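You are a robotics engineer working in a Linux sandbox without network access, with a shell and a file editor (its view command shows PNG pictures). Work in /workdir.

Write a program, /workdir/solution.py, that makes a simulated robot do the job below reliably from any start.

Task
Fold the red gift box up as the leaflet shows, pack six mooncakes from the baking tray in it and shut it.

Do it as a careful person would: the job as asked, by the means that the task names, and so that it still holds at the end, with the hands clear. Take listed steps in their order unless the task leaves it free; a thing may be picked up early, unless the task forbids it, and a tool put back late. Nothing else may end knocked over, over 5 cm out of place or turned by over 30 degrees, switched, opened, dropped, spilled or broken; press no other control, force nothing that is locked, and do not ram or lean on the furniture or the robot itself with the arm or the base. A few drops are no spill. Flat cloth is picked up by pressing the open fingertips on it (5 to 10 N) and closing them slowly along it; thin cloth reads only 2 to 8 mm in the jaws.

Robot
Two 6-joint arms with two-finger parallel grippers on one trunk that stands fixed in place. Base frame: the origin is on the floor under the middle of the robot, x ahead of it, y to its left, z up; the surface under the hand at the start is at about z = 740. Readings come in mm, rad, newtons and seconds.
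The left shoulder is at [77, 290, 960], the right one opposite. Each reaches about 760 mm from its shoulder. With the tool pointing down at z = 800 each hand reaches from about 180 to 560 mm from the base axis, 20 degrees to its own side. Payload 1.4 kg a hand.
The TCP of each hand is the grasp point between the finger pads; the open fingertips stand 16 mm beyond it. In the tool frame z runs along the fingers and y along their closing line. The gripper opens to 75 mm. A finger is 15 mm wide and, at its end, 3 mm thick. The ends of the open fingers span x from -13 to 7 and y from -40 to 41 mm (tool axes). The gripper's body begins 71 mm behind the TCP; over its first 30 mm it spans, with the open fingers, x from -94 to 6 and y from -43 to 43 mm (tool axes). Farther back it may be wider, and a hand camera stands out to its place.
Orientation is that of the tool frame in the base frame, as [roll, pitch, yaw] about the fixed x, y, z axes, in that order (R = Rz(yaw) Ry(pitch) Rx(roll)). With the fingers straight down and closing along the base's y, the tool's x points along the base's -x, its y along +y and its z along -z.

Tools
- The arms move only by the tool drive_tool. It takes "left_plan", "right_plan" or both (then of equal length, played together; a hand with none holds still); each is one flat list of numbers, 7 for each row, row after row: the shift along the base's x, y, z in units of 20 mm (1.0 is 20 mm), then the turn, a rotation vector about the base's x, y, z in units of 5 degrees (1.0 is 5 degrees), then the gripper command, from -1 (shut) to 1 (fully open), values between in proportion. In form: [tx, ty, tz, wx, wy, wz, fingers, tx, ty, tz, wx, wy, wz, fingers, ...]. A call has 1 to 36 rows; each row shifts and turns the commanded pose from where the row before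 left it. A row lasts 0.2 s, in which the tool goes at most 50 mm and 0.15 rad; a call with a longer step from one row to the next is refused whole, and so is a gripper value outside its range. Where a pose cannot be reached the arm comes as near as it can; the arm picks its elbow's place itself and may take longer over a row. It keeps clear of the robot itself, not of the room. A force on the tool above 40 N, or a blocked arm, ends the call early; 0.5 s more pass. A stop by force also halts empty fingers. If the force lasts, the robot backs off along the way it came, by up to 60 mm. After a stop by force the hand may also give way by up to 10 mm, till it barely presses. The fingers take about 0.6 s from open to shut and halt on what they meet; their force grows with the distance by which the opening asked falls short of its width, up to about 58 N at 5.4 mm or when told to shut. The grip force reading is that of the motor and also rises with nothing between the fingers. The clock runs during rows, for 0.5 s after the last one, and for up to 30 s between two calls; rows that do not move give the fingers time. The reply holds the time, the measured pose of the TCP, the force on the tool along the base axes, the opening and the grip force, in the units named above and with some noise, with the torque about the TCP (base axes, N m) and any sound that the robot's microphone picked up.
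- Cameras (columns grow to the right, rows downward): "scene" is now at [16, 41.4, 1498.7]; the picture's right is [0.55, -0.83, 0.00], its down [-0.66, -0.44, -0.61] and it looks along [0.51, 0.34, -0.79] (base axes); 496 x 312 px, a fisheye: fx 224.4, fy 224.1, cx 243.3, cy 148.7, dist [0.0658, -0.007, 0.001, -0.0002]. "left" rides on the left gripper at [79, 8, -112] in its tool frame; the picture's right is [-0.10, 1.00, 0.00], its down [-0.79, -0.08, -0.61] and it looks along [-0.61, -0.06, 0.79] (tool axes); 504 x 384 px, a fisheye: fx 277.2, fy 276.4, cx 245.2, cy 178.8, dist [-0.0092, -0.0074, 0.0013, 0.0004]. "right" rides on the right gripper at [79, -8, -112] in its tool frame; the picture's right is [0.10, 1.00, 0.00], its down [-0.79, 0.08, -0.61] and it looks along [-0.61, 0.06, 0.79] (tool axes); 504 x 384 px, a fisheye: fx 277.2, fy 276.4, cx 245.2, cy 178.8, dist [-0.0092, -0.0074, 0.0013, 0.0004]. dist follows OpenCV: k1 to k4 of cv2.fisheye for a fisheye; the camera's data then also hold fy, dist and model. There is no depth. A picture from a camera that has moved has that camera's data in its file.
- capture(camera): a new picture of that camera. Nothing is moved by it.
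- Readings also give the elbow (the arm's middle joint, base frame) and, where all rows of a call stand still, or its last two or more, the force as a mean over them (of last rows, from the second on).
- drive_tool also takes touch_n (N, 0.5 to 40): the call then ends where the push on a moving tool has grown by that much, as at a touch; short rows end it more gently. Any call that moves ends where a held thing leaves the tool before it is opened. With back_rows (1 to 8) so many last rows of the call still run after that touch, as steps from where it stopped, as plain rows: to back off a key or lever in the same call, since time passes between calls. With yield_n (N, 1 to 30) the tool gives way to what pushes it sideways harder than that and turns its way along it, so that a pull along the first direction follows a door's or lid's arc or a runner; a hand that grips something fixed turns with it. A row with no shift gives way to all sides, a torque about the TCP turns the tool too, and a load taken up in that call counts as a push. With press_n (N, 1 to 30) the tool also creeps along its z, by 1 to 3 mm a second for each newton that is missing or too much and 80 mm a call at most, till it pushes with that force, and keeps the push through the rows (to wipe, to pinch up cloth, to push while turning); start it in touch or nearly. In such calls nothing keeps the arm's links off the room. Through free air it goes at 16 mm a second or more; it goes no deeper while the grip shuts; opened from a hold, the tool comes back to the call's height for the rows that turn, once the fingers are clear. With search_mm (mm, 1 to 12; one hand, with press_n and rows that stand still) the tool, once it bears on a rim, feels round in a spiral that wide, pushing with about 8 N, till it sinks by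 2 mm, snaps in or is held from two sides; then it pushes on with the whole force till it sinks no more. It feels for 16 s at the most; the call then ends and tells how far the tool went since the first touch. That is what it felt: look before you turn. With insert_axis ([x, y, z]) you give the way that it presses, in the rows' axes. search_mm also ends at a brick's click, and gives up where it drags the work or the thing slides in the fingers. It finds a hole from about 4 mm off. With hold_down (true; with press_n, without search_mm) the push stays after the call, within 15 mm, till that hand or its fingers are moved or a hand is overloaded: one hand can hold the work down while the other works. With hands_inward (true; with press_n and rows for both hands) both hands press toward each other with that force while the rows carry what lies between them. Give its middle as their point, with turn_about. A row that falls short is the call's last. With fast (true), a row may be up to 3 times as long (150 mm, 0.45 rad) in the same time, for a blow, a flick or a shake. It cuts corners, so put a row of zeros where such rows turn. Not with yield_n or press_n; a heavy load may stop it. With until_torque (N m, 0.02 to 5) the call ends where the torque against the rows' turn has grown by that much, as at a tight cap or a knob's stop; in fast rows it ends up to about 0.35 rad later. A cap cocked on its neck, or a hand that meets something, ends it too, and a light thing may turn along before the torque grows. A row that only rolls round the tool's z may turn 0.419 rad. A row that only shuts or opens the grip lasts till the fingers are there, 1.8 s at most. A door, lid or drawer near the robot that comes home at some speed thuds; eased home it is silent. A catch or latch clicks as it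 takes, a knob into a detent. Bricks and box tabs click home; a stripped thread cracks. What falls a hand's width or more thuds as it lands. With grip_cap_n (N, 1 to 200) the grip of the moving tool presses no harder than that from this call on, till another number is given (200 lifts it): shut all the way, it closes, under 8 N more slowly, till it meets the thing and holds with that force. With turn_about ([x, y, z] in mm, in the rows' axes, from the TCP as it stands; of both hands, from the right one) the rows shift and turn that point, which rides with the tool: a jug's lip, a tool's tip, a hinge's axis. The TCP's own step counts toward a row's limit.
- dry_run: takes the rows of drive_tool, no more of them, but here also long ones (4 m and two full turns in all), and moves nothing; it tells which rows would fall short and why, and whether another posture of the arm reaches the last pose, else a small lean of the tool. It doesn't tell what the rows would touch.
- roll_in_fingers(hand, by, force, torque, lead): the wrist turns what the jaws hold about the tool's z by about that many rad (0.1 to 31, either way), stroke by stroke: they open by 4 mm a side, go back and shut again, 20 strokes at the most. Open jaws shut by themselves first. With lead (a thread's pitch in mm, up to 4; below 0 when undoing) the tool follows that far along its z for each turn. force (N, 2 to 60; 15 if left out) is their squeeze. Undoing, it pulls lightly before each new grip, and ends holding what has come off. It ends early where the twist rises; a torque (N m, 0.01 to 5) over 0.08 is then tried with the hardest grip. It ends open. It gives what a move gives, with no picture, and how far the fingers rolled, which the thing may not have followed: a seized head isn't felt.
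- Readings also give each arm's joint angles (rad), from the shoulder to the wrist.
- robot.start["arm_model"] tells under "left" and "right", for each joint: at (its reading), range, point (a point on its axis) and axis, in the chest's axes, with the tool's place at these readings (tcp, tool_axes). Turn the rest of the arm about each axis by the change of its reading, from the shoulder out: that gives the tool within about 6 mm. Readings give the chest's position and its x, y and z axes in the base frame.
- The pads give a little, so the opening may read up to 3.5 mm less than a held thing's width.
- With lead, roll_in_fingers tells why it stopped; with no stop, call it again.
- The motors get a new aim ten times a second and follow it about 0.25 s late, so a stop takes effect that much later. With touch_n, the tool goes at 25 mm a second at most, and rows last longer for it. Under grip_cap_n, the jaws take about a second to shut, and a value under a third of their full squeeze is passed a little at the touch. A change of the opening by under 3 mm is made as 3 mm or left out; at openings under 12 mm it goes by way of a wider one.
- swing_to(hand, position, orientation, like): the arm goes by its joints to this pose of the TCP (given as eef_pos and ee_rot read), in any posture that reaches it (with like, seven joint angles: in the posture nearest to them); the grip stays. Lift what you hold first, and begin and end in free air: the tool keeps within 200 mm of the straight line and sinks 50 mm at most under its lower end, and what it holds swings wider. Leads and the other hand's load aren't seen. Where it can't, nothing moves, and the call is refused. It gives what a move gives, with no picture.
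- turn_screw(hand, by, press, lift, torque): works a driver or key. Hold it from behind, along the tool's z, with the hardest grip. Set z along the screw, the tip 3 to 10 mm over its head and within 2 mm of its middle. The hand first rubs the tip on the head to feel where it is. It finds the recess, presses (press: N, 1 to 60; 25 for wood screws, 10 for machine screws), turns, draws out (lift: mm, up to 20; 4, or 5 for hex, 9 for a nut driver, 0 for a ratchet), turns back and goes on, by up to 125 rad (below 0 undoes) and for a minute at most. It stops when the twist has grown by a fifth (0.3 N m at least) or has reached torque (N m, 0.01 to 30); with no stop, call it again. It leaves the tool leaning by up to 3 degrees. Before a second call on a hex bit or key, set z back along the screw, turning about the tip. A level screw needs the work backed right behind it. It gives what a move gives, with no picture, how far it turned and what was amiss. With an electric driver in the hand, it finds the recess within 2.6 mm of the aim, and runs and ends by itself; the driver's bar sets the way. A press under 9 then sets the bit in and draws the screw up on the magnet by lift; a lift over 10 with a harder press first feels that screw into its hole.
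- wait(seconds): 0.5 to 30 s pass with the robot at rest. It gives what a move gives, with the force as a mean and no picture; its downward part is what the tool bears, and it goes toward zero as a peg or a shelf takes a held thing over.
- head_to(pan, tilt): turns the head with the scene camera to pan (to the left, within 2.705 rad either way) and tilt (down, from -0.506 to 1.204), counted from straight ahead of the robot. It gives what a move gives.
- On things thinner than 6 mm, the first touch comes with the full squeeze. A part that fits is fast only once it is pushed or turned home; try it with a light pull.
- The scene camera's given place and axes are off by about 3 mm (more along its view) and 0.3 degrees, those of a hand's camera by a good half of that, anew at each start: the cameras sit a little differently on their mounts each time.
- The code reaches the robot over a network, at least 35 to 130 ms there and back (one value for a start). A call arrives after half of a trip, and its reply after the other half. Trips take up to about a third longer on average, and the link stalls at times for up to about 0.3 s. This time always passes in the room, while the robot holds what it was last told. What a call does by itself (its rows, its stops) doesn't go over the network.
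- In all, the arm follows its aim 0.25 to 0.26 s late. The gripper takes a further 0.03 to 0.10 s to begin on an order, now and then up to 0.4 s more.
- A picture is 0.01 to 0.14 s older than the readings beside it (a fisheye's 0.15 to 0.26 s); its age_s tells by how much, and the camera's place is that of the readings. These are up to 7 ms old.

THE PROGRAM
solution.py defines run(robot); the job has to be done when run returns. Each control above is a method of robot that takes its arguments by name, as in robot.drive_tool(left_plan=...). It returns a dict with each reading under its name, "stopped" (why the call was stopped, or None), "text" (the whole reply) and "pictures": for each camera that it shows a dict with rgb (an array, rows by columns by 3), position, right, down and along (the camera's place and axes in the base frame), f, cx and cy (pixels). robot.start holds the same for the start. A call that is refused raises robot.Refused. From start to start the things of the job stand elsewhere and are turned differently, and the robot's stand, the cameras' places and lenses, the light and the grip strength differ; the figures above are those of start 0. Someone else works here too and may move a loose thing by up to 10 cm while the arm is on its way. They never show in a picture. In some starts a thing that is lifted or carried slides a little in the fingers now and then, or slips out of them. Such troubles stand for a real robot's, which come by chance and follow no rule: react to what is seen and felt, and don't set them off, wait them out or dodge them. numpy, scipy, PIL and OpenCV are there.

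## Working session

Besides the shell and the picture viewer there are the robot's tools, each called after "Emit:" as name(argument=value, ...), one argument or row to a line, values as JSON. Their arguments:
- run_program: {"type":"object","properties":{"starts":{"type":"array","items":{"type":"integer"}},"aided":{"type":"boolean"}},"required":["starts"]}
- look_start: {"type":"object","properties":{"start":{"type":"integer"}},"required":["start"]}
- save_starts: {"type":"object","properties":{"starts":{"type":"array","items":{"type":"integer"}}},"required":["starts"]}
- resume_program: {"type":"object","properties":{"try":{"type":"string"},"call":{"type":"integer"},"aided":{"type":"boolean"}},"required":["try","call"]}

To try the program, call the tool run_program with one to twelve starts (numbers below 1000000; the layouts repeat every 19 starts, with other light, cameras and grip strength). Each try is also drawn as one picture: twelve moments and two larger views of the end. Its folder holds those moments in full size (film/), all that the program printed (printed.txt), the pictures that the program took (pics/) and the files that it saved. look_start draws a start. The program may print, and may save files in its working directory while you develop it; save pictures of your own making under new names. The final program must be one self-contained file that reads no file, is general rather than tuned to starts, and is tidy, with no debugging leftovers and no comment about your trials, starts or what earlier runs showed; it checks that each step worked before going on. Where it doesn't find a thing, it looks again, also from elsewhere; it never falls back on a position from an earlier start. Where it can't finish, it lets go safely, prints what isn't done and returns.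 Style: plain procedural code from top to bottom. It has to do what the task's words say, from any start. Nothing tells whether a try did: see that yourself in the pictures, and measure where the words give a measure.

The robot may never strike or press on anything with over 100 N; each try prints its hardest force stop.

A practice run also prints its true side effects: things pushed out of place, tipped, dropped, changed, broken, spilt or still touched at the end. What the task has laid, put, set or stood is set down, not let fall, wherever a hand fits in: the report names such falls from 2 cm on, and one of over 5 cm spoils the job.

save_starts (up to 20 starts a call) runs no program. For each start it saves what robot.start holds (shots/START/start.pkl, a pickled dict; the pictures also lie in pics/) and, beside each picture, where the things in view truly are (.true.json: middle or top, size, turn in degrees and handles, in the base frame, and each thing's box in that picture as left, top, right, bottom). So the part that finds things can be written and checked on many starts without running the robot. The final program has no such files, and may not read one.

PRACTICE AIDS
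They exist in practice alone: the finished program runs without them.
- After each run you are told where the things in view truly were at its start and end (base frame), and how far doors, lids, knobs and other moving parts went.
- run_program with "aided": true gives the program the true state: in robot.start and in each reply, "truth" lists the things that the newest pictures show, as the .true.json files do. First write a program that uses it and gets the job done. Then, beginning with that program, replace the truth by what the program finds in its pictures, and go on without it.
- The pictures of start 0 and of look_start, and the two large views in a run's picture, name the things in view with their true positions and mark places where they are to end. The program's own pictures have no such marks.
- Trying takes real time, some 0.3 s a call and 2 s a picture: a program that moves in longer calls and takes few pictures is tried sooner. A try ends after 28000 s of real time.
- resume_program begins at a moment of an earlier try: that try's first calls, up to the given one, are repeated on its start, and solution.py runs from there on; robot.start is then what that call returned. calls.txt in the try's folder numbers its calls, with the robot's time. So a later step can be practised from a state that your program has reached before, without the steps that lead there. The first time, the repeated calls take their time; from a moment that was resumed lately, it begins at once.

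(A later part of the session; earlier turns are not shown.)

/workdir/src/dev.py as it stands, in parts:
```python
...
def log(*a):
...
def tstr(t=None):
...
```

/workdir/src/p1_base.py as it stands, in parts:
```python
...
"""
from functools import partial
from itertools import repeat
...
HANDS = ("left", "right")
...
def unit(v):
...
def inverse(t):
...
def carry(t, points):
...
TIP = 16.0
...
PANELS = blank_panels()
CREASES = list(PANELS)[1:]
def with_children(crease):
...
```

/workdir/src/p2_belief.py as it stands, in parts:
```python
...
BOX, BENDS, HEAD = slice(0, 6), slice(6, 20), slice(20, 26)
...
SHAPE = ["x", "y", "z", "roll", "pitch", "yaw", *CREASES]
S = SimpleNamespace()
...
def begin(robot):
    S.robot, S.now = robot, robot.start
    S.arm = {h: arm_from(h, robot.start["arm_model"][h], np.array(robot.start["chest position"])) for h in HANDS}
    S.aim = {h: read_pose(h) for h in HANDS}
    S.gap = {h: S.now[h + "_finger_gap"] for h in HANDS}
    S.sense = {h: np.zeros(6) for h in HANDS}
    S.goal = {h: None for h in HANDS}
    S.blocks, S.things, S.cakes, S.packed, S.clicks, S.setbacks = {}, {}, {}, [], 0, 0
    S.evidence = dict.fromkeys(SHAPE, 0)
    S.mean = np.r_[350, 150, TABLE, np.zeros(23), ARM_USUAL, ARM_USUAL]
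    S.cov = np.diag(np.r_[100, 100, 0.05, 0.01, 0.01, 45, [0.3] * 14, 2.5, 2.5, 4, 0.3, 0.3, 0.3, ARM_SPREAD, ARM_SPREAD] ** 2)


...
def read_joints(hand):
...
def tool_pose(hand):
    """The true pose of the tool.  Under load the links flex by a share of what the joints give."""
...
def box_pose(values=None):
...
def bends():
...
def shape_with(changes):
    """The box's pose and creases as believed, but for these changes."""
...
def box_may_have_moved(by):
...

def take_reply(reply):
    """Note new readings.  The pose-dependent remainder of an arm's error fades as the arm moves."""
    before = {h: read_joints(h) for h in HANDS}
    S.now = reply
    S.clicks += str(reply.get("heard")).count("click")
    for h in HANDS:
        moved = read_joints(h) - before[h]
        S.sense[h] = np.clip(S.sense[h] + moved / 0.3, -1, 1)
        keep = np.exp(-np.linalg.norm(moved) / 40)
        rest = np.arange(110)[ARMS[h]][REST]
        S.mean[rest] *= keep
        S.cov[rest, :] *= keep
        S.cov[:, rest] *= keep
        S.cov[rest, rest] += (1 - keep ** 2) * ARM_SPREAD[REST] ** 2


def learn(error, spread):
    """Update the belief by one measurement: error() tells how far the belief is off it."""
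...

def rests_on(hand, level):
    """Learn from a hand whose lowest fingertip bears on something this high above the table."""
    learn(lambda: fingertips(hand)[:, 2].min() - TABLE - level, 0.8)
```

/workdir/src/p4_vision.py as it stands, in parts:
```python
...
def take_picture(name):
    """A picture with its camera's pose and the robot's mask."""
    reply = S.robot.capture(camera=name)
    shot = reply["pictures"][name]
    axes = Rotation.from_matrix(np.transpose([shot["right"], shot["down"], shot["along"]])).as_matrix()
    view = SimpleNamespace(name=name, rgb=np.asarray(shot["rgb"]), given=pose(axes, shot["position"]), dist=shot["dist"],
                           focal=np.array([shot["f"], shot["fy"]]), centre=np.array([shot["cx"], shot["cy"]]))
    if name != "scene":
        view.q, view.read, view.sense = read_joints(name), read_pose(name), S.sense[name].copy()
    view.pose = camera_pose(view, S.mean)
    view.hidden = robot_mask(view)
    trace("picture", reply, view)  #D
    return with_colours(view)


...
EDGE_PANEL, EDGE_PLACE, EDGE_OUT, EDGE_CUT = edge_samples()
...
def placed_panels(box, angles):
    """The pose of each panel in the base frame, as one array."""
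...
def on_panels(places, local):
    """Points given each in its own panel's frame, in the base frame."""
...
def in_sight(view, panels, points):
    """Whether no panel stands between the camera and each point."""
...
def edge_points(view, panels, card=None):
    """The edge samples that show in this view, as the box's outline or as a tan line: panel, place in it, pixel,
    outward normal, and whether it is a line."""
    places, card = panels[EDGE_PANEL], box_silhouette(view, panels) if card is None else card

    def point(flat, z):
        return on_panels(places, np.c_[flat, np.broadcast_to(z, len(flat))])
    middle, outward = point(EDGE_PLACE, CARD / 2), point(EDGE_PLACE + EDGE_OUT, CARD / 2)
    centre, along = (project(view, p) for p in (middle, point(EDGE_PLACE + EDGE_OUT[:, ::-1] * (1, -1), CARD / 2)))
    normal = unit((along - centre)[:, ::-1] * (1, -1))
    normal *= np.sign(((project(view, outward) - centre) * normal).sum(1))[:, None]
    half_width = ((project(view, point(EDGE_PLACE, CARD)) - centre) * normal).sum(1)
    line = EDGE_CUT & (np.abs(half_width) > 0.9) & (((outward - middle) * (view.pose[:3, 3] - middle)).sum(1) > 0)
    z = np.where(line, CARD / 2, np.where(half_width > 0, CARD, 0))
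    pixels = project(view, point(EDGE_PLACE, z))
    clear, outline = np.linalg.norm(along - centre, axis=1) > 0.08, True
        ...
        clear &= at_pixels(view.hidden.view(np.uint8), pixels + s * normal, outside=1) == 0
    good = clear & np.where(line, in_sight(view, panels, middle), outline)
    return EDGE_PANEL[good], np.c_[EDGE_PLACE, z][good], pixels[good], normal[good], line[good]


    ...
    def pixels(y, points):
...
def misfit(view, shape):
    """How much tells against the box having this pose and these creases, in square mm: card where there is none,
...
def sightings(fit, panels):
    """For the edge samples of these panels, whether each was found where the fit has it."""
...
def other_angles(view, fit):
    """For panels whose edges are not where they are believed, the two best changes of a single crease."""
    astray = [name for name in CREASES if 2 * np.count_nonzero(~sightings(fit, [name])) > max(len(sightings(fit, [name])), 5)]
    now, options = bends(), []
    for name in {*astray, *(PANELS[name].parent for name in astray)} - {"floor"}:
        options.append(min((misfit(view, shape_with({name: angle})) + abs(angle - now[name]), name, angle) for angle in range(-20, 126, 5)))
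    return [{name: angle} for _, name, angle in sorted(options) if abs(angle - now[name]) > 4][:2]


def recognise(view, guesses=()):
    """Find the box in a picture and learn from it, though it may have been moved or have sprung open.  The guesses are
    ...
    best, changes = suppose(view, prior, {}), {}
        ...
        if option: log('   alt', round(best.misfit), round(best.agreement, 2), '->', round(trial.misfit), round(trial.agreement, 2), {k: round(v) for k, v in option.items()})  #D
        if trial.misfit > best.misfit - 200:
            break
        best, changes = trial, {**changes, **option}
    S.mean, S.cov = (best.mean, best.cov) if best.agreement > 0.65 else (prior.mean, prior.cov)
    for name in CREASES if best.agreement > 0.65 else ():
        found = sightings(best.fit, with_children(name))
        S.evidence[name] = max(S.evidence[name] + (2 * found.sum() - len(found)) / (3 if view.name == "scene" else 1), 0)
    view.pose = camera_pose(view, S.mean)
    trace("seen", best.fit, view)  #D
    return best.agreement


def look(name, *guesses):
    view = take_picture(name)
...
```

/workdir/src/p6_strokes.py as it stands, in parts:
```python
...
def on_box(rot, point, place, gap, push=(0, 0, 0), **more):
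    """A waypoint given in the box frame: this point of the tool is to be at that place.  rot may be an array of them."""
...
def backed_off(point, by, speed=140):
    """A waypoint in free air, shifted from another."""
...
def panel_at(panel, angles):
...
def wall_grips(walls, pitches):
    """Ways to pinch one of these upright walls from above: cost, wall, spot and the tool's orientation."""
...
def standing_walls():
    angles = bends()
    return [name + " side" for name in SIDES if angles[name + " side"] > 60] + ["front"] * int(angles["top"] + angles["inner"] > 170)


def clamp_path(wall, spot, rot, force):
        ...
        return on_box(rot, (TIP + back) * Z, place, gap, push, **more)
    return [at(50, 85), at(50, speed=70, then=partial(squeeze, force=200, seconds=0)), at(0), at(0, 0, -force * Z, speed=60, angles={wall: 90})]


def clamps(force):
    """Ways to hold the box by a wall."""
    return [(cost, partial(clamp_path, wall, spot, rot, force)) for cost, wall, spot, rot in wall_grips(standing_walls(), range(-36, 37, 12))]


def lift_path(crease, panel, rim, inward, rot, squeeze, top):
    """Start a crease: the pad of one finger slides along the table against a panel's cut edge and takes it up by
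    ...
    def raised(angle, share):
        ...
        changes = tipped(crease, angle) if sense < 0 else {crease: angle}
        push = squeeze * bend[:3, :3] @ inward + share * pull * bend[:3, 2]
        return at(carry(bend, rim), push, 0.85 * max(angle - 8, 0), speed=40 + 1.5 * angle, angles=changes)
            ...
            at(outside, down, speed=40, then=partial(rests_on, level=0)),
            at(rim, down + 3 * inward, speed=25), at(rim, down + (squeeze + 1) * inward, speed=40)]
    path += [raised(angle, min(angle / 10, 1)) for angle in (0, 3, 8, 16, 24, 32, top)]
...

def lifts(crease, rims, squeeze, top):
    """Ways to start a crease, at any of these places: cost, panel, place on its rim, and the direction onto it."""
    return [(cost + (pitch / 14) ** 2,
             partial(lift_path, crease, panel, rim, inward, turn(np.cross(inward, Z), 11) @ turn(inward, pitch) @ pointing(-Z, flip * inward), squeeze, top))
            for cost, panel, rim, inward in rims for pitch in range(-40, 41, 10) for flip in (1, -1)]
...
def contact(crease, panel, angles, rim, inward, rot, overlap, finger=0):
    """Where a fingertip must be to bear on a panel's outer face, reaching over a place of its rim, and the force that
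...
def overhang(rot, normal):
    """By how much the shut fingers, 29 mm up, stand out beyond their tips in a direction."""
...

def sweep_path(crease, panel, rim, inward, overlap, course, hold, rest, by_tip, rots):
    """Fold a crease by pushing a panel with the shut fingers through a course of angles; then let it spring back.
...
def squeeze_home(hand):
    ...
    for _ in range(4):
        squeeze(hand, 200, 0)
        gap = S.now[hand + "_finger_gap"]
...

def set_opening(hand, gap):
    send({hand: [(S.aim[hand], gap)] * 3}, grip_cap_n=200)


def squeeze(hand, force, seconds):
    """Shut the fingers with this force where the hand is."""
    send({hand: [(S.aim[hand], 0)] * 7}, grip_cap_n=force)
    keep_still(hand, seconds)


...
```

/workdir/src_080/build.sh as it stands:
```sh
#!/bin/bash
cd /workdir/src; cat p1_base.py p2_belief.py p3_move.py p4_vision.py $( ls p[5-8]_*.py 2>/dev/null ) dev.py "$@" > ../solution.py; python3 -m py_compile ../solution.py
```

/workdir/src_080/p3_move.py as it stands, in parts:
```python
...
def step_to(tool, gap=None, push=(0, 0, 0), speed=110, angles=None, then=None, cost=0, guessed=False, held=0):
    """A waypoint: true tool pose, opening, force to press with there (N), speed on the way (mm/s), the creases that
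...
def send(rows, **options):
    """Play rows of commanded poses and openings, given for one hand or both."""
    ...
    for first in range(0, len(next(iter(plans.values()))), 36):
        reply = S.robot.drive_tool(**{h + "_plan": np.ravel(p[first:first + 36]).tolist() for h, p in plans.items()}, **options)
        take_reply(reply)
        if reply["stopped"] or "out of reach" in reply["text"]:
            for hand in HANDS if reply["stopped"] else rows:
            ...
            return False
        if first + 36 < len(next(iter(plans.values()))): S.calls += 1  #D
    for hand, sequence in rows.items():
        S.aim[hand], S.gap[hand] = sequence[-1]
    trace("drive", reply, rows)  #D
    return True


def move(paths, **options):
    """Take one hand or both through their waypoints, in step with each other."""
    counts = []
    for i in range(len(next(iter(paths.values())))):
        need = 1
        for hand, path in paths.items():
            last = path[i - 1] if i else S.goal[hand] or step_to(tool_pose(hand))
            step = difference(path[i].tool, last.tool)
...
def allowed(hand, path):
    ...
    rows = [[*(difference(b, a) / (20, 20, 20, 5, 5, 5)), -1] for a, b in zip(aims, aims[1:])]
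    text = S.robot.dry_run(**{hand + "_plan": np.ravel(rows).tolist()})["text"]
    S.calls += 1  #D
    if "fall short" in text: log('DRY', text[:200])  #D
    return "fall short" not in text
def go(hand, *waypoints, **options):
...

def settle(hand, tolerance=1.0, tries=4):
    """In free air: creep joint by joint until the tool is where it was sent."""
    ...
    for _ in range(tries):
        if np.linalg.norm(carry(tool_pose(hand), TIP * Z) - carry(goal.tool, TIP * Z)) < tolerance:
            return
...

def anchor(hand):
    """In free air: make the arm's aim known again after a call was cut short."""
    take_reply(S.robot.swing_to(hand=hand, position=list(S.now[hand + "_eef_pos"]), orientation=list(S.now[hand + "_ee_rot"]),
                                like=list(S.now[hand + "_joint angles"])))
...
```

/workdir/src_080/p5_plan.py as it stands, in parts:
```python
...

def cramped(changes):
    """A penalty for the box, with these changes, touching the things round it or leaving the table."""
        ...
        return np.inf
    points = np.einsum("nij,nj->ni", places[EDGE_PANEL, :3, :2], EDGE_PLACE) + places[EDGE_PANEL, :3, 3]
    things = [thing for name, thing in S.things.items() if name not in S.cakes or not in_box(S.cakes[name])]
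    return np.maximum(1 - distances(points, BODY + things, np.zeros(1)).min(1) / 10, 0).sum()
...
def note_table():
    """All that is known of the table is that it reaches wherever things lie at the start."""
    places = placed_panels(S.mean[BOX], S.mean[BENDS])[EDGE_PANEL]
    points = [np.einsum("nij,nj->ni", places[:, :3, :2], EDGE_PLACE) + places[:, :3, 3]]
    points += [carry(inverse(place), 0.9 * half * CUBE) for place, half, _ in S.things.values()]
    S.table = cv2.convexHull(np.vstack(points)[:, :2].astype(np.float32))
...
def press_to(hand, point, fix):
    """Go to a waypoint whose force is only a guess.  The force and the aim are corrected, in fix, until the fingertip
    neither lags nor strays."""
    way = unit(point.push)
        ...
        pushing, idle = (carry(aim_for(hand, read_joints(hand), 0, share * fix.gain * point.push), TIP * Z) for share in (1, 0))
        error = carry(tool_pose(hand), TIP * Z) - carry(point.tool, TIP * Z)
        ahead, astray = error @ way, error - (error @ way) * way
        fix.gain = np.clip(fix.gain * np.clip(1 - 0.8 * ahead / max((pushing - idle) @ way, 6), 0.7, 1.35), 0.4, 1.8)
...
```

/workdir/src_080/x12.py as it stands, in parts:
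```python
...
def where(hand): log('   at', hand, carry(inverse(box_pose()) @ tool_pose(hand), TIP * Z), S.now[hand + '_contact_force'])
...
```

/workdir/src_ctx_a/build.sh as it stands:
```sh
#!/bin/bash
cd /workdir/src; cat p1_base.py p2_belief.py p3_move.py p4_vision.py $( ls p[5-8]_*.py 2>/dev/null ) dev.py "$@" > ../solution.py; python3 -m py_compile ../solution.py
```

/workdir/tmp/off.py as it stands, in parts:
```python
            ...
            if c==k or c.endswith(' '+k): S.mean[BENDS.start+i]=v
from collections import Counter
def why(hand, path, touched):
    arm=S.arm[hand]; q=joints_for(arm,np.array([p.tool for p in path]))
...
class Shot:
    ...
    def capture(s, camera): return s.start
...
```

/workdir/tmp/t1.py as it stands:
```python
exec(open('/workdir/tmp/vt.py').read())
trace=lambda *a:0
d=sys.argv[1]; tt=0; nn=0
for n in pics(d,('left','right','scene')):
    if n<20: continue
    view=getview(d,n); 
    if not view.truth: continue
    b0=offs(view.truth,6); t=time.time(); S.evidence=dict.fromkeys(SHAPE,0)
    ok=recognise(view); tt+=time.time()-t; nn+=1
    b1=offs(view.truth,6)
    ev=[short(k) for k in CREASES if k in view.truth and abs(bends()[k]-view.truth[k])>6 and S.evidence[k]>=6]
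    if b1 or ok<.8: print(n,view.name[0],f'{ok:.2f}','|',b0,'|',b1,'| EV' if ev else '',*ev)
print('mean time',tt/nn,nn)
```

View /workdir/tmp/a.png

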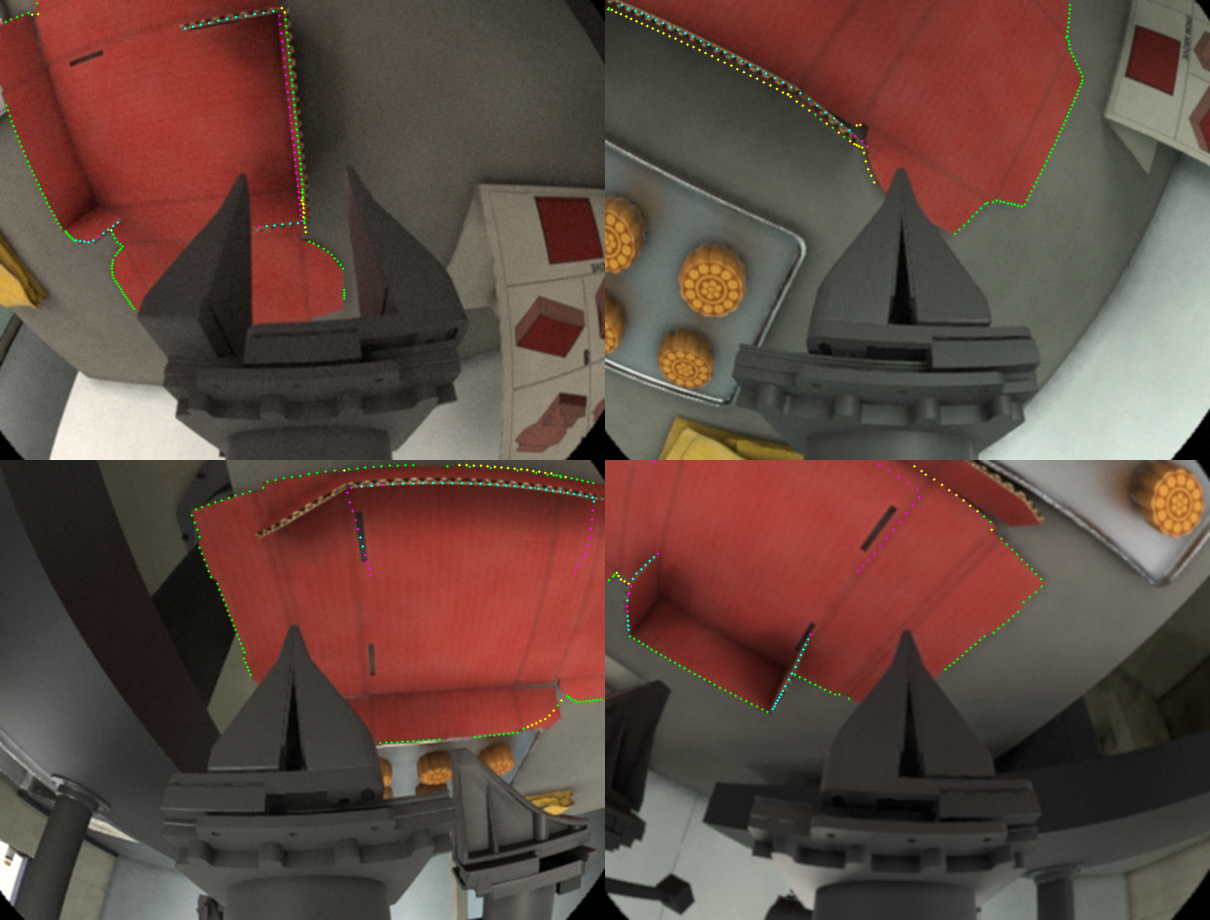

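```bash
cd /workdir/src; python3 - <<'E'
s=open('p4_vision.py').read()
def rep(a,b,n=1):
    global s
    assert s.count(a)>=1,a
    s=s.replace(a,b,n)
rep('''    good = clear & np.where(line, in_sight(view, panels, middle), outline)
''','''    shown = line & in_sight(view, panels, middle)
    outline &= ~line & (cdist(pixels, pixels[shown]) > np.abs(half_width[shown]) + 5).all(1)
    good = clear & (shown | outline)
''')
rep('''    astray = [name for name in CREASES if 2 * np.count_nonzero(~sightings(fit, [name])) > max(len(sightings(fit, [name])), 5)]''',
'''    astray = [name for name in CREASES if 3 * np.count_nonzero(~sightings(fit, [name])) > max(len(sightings(fit, [name])), 8)]''')
rep('''        options.append(min((misfit(view, shape_with({name: angle})) + abs(angle - now[name]), name, angle) for angle in range(-20, 126, 5)))
    return [{name: angle} for _, name, angle in sorted(options) if abs(angle - now[name]) > 4][:2]''',
'''        angles = np.arange(-20 if "ear" in name else 0, 121, 5)
        options.append(min((misfit(view, shape_with({name: angle})) + 2 * abs(angle - now[name]), name, angle) for angle in angles))
    return [{name: angle} for _, name, angle in sorted(options) if abs(angle - now[name]) > 2][:2]''')
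rep('''trial.misfit > best.misfit - 200''','''trial.misfit > best.misfit - 150''')
open('p4_vision.py','w').write(s)
E
./build.sh; cd ..; sed -i 's/    b0=offs/    [doubt(c,3) for c in CREASES if abs(bends()[c])>5]; [expect({c:-12},5) for c in CREASES if "ear" in c and abs(bends()[c])<6 and view.truth.get(c,0)<-6]\n    b0=offs/' tmp/t1.py;  for d in 080_start13 080_start3; do OMP_NUM_THREADS=1 python3 tmp/t1.py $d > tmp/o_$d.txt 2>&1 & done; wait; cut -c1-130 tmp/o_080_start13.txt; grep -v ' s 0' tmp/o_080_start3.txt | cut -c1-130 | head -24; tail -1 tmp/o_080_start3.txt
```

```text
21 l 0.64 |  |  
184 l 0.97 | ls=90/82 | ls=89/82 
mean time 0.6783794687505353 57
32 s 1.00 |  | ls=6/12 | EV ls
48 s 1.00 |  | ls=11/17 | EV ls
171 r 0.98 | lbe=89/-1 | lbe=89/-1 
193 r 0.94 | lbe=89/-1 rs=89/69 rbe=89/-10 | rbe=20/-10 
202 l 0.95 | rbe=89/-10 | rbe=63/-10 
246 l 0.93 | lfe=91/24 lbe=89/-2 | lfe=93/24 
250 r 0.87 | lfe=91/24 lbe=89/-2 | lfe=91/24 lbe=70/-2 
269 r 0.96 | lfe=91/24 lbe=76/-2 | lbe=60/-2 
274 l 0.97 | lfe=91/24 lbe=76/-2 | lfe=93/24 
279 l 0.99 | lfe=91/24 lbe=76/-2 | lfe=92/24 
294 l 0.88 | ls=74/67 lfe=91/49 lbe=76/-2 | lfe=89/49 
301 r 0.31 | front=29/4 lfe=91/42 lbe=76/-2 | front=29/4 lfe=91/42 lbe=76/-2 
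328 r 0.79 | front=90/8 top=90/1 inner=90/1 ls=74/83 lfe=91/36 lbe=76/-2 rfe=89/96 | ls=71/83 lfe=91/36 lbe=63/-2 
333 l 0.99 | rfe=89/96 rbe=66/-8 | rfe=89/96 
344 l 0.91 | lfe=91/51 lbe=76/-2 rfe=88/94 | lfe=89/51 
351 r 0.93 | front=29/5 lfe=91/49 lbe=76/-2 rfe=88/94 | lbe=76/-2 
378 r 0.29 | front=90/10 top=90/1 inner=90/1 ls=73/81 lfe=92/40 lbe=76/-2 rfe=88/96 | front=90/10 top=90/1 inner=90/1 ls=73/81 lfe
383 l 0.97 | rfe=88/96 rbe=66/-8 | rfe=88/96 
390 l 0.95 | rfe=88/94 rbe=66/-8 | rfe=88/94 
394 l 0.83 | lfe=92/48 lbe=76/-2 rfe=87/94 | lfe=89/48 
401 r 0.31 | front=26/2 top=-5/1 lfe=92/48 lbe=76/-2 rfe=87/94 | front=26/2 top=-5/1 lfe=92/48 lbe=76/-2 rfe=87/94 
402 s 1.00 | front=26/2 top=-5/1 lfe=92/48 lbe=76/-2 rfe=87/94 | front=22/2 top=-10/1 inner=-10/1 lfe=93/48 lbe=76/-2 rfe=87/94 | 
429 r 0.36 | front=90/10 top=90/1 inner=90/1 ls=72/84 lfe=93/47 lbe=76/-2 rfe=87/96 | front=90/10 top=90/1 inner=90/1 ls=72/84 lfe
434 l 0.98 | rfe=87/96 rbe=66/-8 | rfe=87/96 
mean time 2.8937139947239947 82
```

```bash
cd /workdir/src; cat > /workdir/tmp/ed.py <<'E'
class F:
    def __init__(s,name): s.name='/workdir/src/'+name; s.t=open(s.name).read()
    def rep(s,a,b,n=1):
        assert s.t.count(a)>=1,(s.name,a)
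        assert n!=1 or s.t.count(a)==1,('many',s.name,a)
        s.t=s.t.replace(a,b); return s
    def cut(s,a,b,new):
        i=s.t.index(a); j=s.t.index(b,i+1) if b else len(s.t); s.t=s.t[:i]+new+s.t[j:]; return s
    def __enter__(s): return s
    def __exit__(s,e,*a):
        if not e: open(s.name,'w').write(s.t)
E
python3 - <<'E'
import sys; sys.path.insert(0,'/workdir/tmp'); from ed import F
with F('p2_belief.py') as f:
    f.rep('''    S.evidence = dict.fromkeys(SHAPE, 0)
''','''    S.unseen, S.finished, S.tries, S.guesses = {}, set(), Counter(), []
''')
    f.rep('''def take_reply(reply):
    """Note new readings.  The pose-dependent remainder of an arm's error fades as the arm moves."""
    before = {h: read_joints(h) for h in HANDS}
    S.now = reply
    S.clicks += str(reply.get("heard")).count("click")
''','''def ask(control, **options):
    """Call one of the robot's controls, and listen for the clicks of the box's tabs."""
    reply = getattr(S.robot, control)(**options)
    S.clicks += str(reply.get("heard")).count("click")
    S.calls += 1; S.last = reply if 'truth' in reply else S.last  #D
    if reply.get("heard"): log('HEARD', S.calls, reply["heard"])  #D
    return reply


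def act(control, **options):
    """Make the robot move or wait, and note its readings.  The remainder of an arm's error fades as the arm moves."""
    before = {h: read_joints(h) for h in HANDS}
    S.now = ask(control, **options)
''')
    f.rep('''def rests_on(hand, level):''','''def tip_in_box(hand):
    """Where the middle between the fingers' ends is, in the box frame."""
    return carry(inverse(box_pose()) @ tool_pose(hand), TIP * Z)


def rests_on(hand, level):''')
with F('p1_base.py') as f:
    f.rep('from functools import partial','from collections import Counter\nfrom functools import partial')
with F('p3_move.py') as f:
    f.rep('''        reply = S.robot.drive_tool(**{h + "_plan": np.ravel(p[first:first + 36]).tolist() for h, p in plans.items()}, **options)
        take_reply(reply)
''','''        act("drive_tool", **{h + "_plan": np.ravel(p[first:first + 36]).tolist() for h, p in plans.items()}, **options)
        reply = S.now
''')
    f.rep('''        if first + 36 < len(next(iter(plans.values()))): S.calls += 1  #D\n''','')
    f.rep('''S.robot.dry_run(**{hand + "_plan": np.ravel(rows).tolist()})["text"]
    S.calls += 1  #D
''','''ask("dry_run", **{hand + "_plan": np.ravel(rows).tolist()})["text"]
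''')
    f.cut('\n\ndef anchor',None,'')
    f.rep('''def settle(hand''','''def tip_error(hand, point):
    return carry(tool_pose(hand), TIP * Z) - carry(point.tool, TIP * Z)


def got_there(hand):
    """Whether the hand has reached its waypoint, rather than landed on something."""
    return bool(np.linalg.norm(tip_error(hand, S.goal[hand])) < 11)


def settle(hand''')
    f.rep('np.linalg.norm(carry(tool_pose(hand), TIP * Z) - carry(goal.tool, TIP * Z)) < tolerance','np.linalg.norm(tip_error(hand, goal)) < tolerance')
with F('p4_vision.py') as f:
    f.rep('''    reply = S.robot.capture(camera=name)
''','''    reply = ask("capture", camera=name)
''')
    f.rep('''    S.mean, S.cov = (best.mean, best.cov) if best.agreement > 0.65 else (prior.mean, prior.cov)
    for name in CREASES if best.agreement > 0.65 else ():
        found = sightings(best.fit, with_children(name))
        S.evidence[name] = max(S.evidence[name] + (2 * found.sum() - len(found)) / (3 if view.name == "scene" else 1), 0)
''','''    S.mean, S.cov = prior.mean, prior.cov
    if best.agreement > 0.65:
        S.mean, S.cov = best.mean, best.cov
        to_be_seen(changes)
        for name in S.unseen:
            found = sightings(best.fit, with_children(name))
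            S.unseen[name] -= (2 * found.sum() - len(found)) / (4 if view.name == "scene" else 1)
        S.unseen = {name: min(count, 8) for name, count in S.unseen.items() if count > 0}
''')
    f.rep('''def recognise(view''','''def to_be_seen(changes):
    """Note for changed creases how many of their edge samples must yet be seen."""
    S.unseen.update({name: 8 for name in CREASES if name in changes and PANELS[name].parent not in changes})


def recognise(view''')
    f.rep('''    return best.agreement


def look''','''    return best.agreement if best.fit else 0.8


def look''')
with F('p5_plan.py') as f:
    f.rep('''    neither lags nor strays."""''','''    neither lags nor strays.  Tells whether it has come near."""''')
    f.rep('''        error = carry(tool_pose(hand), TIP * Z) - carry(point.tool, TIP * Z)
''','''        error = tip_error(hand, point)
''')
    f.rep('''            break
    return True


def follow(hand, path):
    """Run along a path and do what its waypoints ask for on arrival.  Tells whether all of it was done."""
    fix, batch = SimpleNamespace(gain=0.85, offset=np.zeros(3)), []
    for point, after in zip(path, path[1:] + [None]):
        batch.append(point)
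''','''            break
    return ahead > -20


def follow(hand, path):
    """Run along a path and do what its waypoints ask for on arrival.  Where that tells more of the box's place, the
    rest of the path goes with it.  Tells whether all of it was done."""
    fix, batch, planned = SimpleNamespace(gain=0.85, offset=np.zeros(3)), [], inverse(box_pose())
    for point, after in zip(path, path[1:] + [None]):
        point = SimpleNamespace(**{**vars(point), "tool": box_pose() @ planned @ point.tool})
        batch.append(point)
''')
    f.rep('''    points = np.einsum("nij,nj->ni", places[EDGE_PANEL, :3, :2], EDGE_PLACE) + places[EDGE_PANEL, :3, 3]
''','''    points = rim_points(places)
''')
    f.rep('''    places = placed_panels(S.mean[BOX], S.mean[BENDS])[EDGE_PANEL]
    points = [np.einsum("nij,nj->ni", places[:, :3, :2], EDGE_PLACE) + places[:, :3, 3]]
''','''    points = [rim_points(placed_panels(S.mean[BOX], S.mean[BENDS]))]
''')
    f.rep('''def cramped(changes):''','''def rim_points(panels):
    return on_panels(panels[EDGE_PANEL], np.c_[EDGE_PLACE, np.zeros(len(EDGE_PLACE))])


def cramped(changes):''')
with F('p6_strokes.py') as f:
    f.cut('def sweep_path','def set_opening','''def sweep_path(crease, rim, inward, pushes, by_tip, fixed, rots):
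    """Fold a crease by pushing its panel with the shut fingers, then let it spring back.  Each push is given by how far
    the fingers reach over the rim, the angles that it goes to and springs back to, its number of steps, and the seconds
    that it is held.  Each waypoint has its own orientation.  by_tip asks that the fingers' flanks stay off the rim."""
    rots, start, path = iter(rots), bends()[crease], []

    def at(angle, share=1, away=0, up=0, **more):
        rot, angles = next(rots), {**fixed, crease: angle}
        tip, push = contact(crease, crease, angles, rim, inward, rot, overlap)
        tip = tip - away * unit(push * (1, 1, 0.2))
        tip[..., 2] = np.maximum(tip[..., 2], 1 + 6 * abs(rot[..., 2, 0])) + up
        normal = panel_at(crease, angles)[:3, 2]
        askew = np.degrees(np.arccos(np.clip(unit(push) @ normal, -1, 1)))
        cost = np.max(share) * (np.maximum(overhang(rot, normal) + 3, 0) / 1.8 if by_tip else askew / 10) ** 2
        return on_box(rot, TIP * Z, tip, 0, share * push, angles=angles, cost=cost, **more)
    for overlap, top, rest, steps, seconds in pushes:
        path += [at(start, 0, 13, up, speed=140) for up in (80, 45, 10) if not path]
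        path += [at(start, 0, 13, speed=40, then=got_there), at(start, np.array([0.5, 0.5, 0]), speed=40)]
        path += [at(angle, speed=70, guessed=True) for angle in np.linspace(start, top, steps + 1)[1:]]
        path += [at(top, guessed=True, then=partial(keep_still, seconds=seconds))] if seconds else []
        path += [at(angle, 0, speed=90) for angle in np.linspace(top, rest, steps // 2 + 1)[1:-1]] + [at(rest, 0, 13, speed=90)]
        start = rest
    return path + [at(start, 0, 13, up, speed=140) for up in (35, 70)]


def keep_still(hand, seconds):
    if seconds:
        act("wait", seconds=seconds)
        log('wait', tstr())  #D


LOCKED = {"front": 90, "top": 84, "inner": 96, "left side": 90, "right side": 90, "left front ear": 90, "right front ear": 90}


def lock_path(v, rot, start):
    """Raise the front wall and roll its inner wall over the ears with the leading finger.  The other finger comes to
    stand just behind the wall.  Then press the double wall home."""
    finger, (front, top, inner) = np.sign(rot[0, 1]), start

    def at(front, top, inner, share=1, away=0, overlap=19, **more):
        angles, fold = {"front": front, "top": top, "inner": inner}, top + inner
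        crease = "front" if front < 90 or fold < start[1] + start[2] + 1 else "top" if top < 90 or inner <= start[2] else "inner"
        tip, push = contact(crease, "inner", angles, (-179, v), X, rot, np.interp(front, (25, 70), (24, overlap)), finger)
        tip = tip - away * unit(push)
        gap = np.interp(fold, (15, 75), (14, 62)) if crease != "inner" else min(tip[0] + 78 + np.interp(fold, (90, 120), (22, 10)), 62)
        push = push * (1, 1, 1) if crease != "inner" else push * (0, 1, 1)
        return on_box(rot, np.array([0, finger * gap / 2, TIP]), tip, gap, share * push, angles=angles, speed=60, **more)

    def down(overlap, share=1):
        return [at(90, 90, angle, share, overlap=overlap, guessed=True) for angle in (inner + 15, inner + 30)]

    def roll_on(hand):
        """Ears that were pushed inward may lie under the inner wall: ease off so that they spring back, and press anew."""
        for overlap in (15, 11):
            if tip_in_box(hand)[2] > 40:
                follow(hand, [at(90, 50, inner, 0, overlap=overlap), at(90, 70, inner, 0.5, overlap=overlap),
                              at(90, 90, inner, overlap=overlap, guessed=True), *down(overlap, 1.4)])
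        return bool(tip_in_box(hand)[2] < 40) and set_opening(hand, 27)
    first = at(*start, 0, 14)
    path = [backed_off(first, -60 * first.tool[:3, 2]), first, at(*start, 0.4)]
    path += [at(angle, top, inner, guessed=True) for angle in np.linspace(front, 90, int(abs(90 - front) / 16) + 2)[1:]]
    path += [at(90, angle, inner, guessed=True) for angle in range(15, 91, 15) if angle > top + 5] + down(19)
    path[-1].then = roll_on
    path += [on_box(rot, TIP * Z, np.array([-66.5, v, z]), 27, -11 * Z, 40, {**LOCKED, "inner": 60}) for z in (30, 10)]
    path[-1].then = squeeze_home
    return path + press_path(v, rot)[2:]


def press_path(v, rot):
    """Squeeze the double wall so that its tabs stand over their slots, and press on its top so that they click."""
    def at(z, gap, down=0, **more):
        return on_box(rot, TIP * Z, np.array([-73, v, z]), gap, -down * Z, angles=LOCKED, **more)
    path = [at(100, 40), at(10, 40, speed=60, then=squeeze_home), at(10, 26, speed=40), at(68, 26, then=partial(set_opening, gap=4))]
    return path + [at(54, 4, speed=30), at(54, 4, 20, speed=50, then=partial(keep_still, seconds=0.5)), at(54, 4), at(85, 4)]


def squeeze_home(hand):
    """Squeeze the double wall until its two layers meet; between squeezes the fingers slide deeper."""
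    goal, last = S.goal[hand], np.inf
    for more in (3, 6, 9, 9):
        if not squeeze(hand, 200, 0):
            return False
        gap = S.now[hand + "_finger_gap"]
        if gap < 10.5 or 13.5 > gap > last - 0.7:
            box_may_have_moved(5)
            learn(lambda: tip_in_box(hand)[0] + 73, 1.5)
            return set_opening(hand, 22)
        last = gap
        if not (set_opening(hand, gap + 9) and go(hand, step_to(goal.tool, push=goal.push - more * Z))):
            return False
    return False


''')
    f.rep('''    send({hand: [(S.aim[hand], gap)] * 3}, grip_cap_n=200)''','''    return send({hand: [(S.aim[hand], gap)] * 3}, grip_cap_n=200)''')
    f.rep('''def squeeze(hand, force, seconds):
    """Shut the fingers with this force where the hand is."""
    send({hand: [(S.aim[hand], 0)] * 7}, grip_cap_n=force)
    keep_still(hand, seconds)
''','''def squeeze(hand, force=200):
    """Shut the fingers with this force where the hand is."""
    return send({hand: [(S.aim[hand], 0)] * 7}, grip_cap_n=force)
''')
    f.rep('then=partial(squeeze, force=200, seconds=0)','then=squeeze',2)
    f.rep(', seconds=0))','))',2)
    f.rep('squeeze(hand, 200, 0)','squeeze(hand)')
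    f.rep('push = push * (1, 1, 1) if crease != "inner" else push * (0, 1, 1)','push = push * (crease != "inner", 1, 1)')
    f.rep('''def clamps(force):
    """Ways to hold the box by a wall."""
    return [(cost, partial(clamp_path, wall, spot, rot, force)) for cost, wall, spot, rot in wall_grips(standing_walls(), range(-36, 37, 12))]''',
'''def clamps(force):
    """Ways to hold the box by a wall; best by one that leans outward."""
    return [(cost + np.clip(bends()[wall] - 74, 0, 10), partial(clamp_path, wall, spot, rot, force))
            for cost, wall, spot, rot in wall_grips(standing_walls(), range(-36, 37, 12))]''')
    f.rep('''["front"] * int(angles["top"] + angles["inner"] > 170)''','''["front"] * int(angles["front"] > 78)''')
    f.rep('''def lift_path(crease, panel, rim, inward, rot, squeeze, top):''','''def lift_path(crease, panel, rim, inward, rot, grip, top):''')
    f.rep('push = squeeze * bend','push = grip * bend').rep('(squeeze + 1) * inward','(grip + 1) * inward')
    f.rep('def lifts(crease, rims, squeeze, top):','def lifts(crease, rims, grip, top):').rep('flip * inward), squeeze, top))','flip * inward), grip, top))')
E
grep -n "squeeze" p6_strokes.py | cut -c1-170
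```

```text
93:    return [at(50, 85), at(50, speed=70, then=squeeze), at(0), at(0, 0, -force * Z, speed=60, angles={wall: 90})]
152:    path = [at(0, 44, 90), at(0, 44, speed=70, then=squeeze)]
251:    path[-1].then = squeeze_home
259:    path = [at(100, 40), at(10, 40, speed=60, then=squeeze_home), at(10, 26, speed=40), at(68, 26, then=partial(set_opening, gap=4))]
263:def squeeze_home(hand):
264:    """Squeeze the double wall until its two layers meet; between squeezes the fingers slide deeper."""
267:        if not squeeze(hand):
284:def squeeze(hand, force=200):
299:    path = [at(course[0], opening, 70), at(course[0], opening, speed=70, then=partial(squeeze, force=9 if slip else 200))]
357:    path = [at(0, 44, 90), at(0, 44, speed=70, then=partial(squeeze, force=15))]
```

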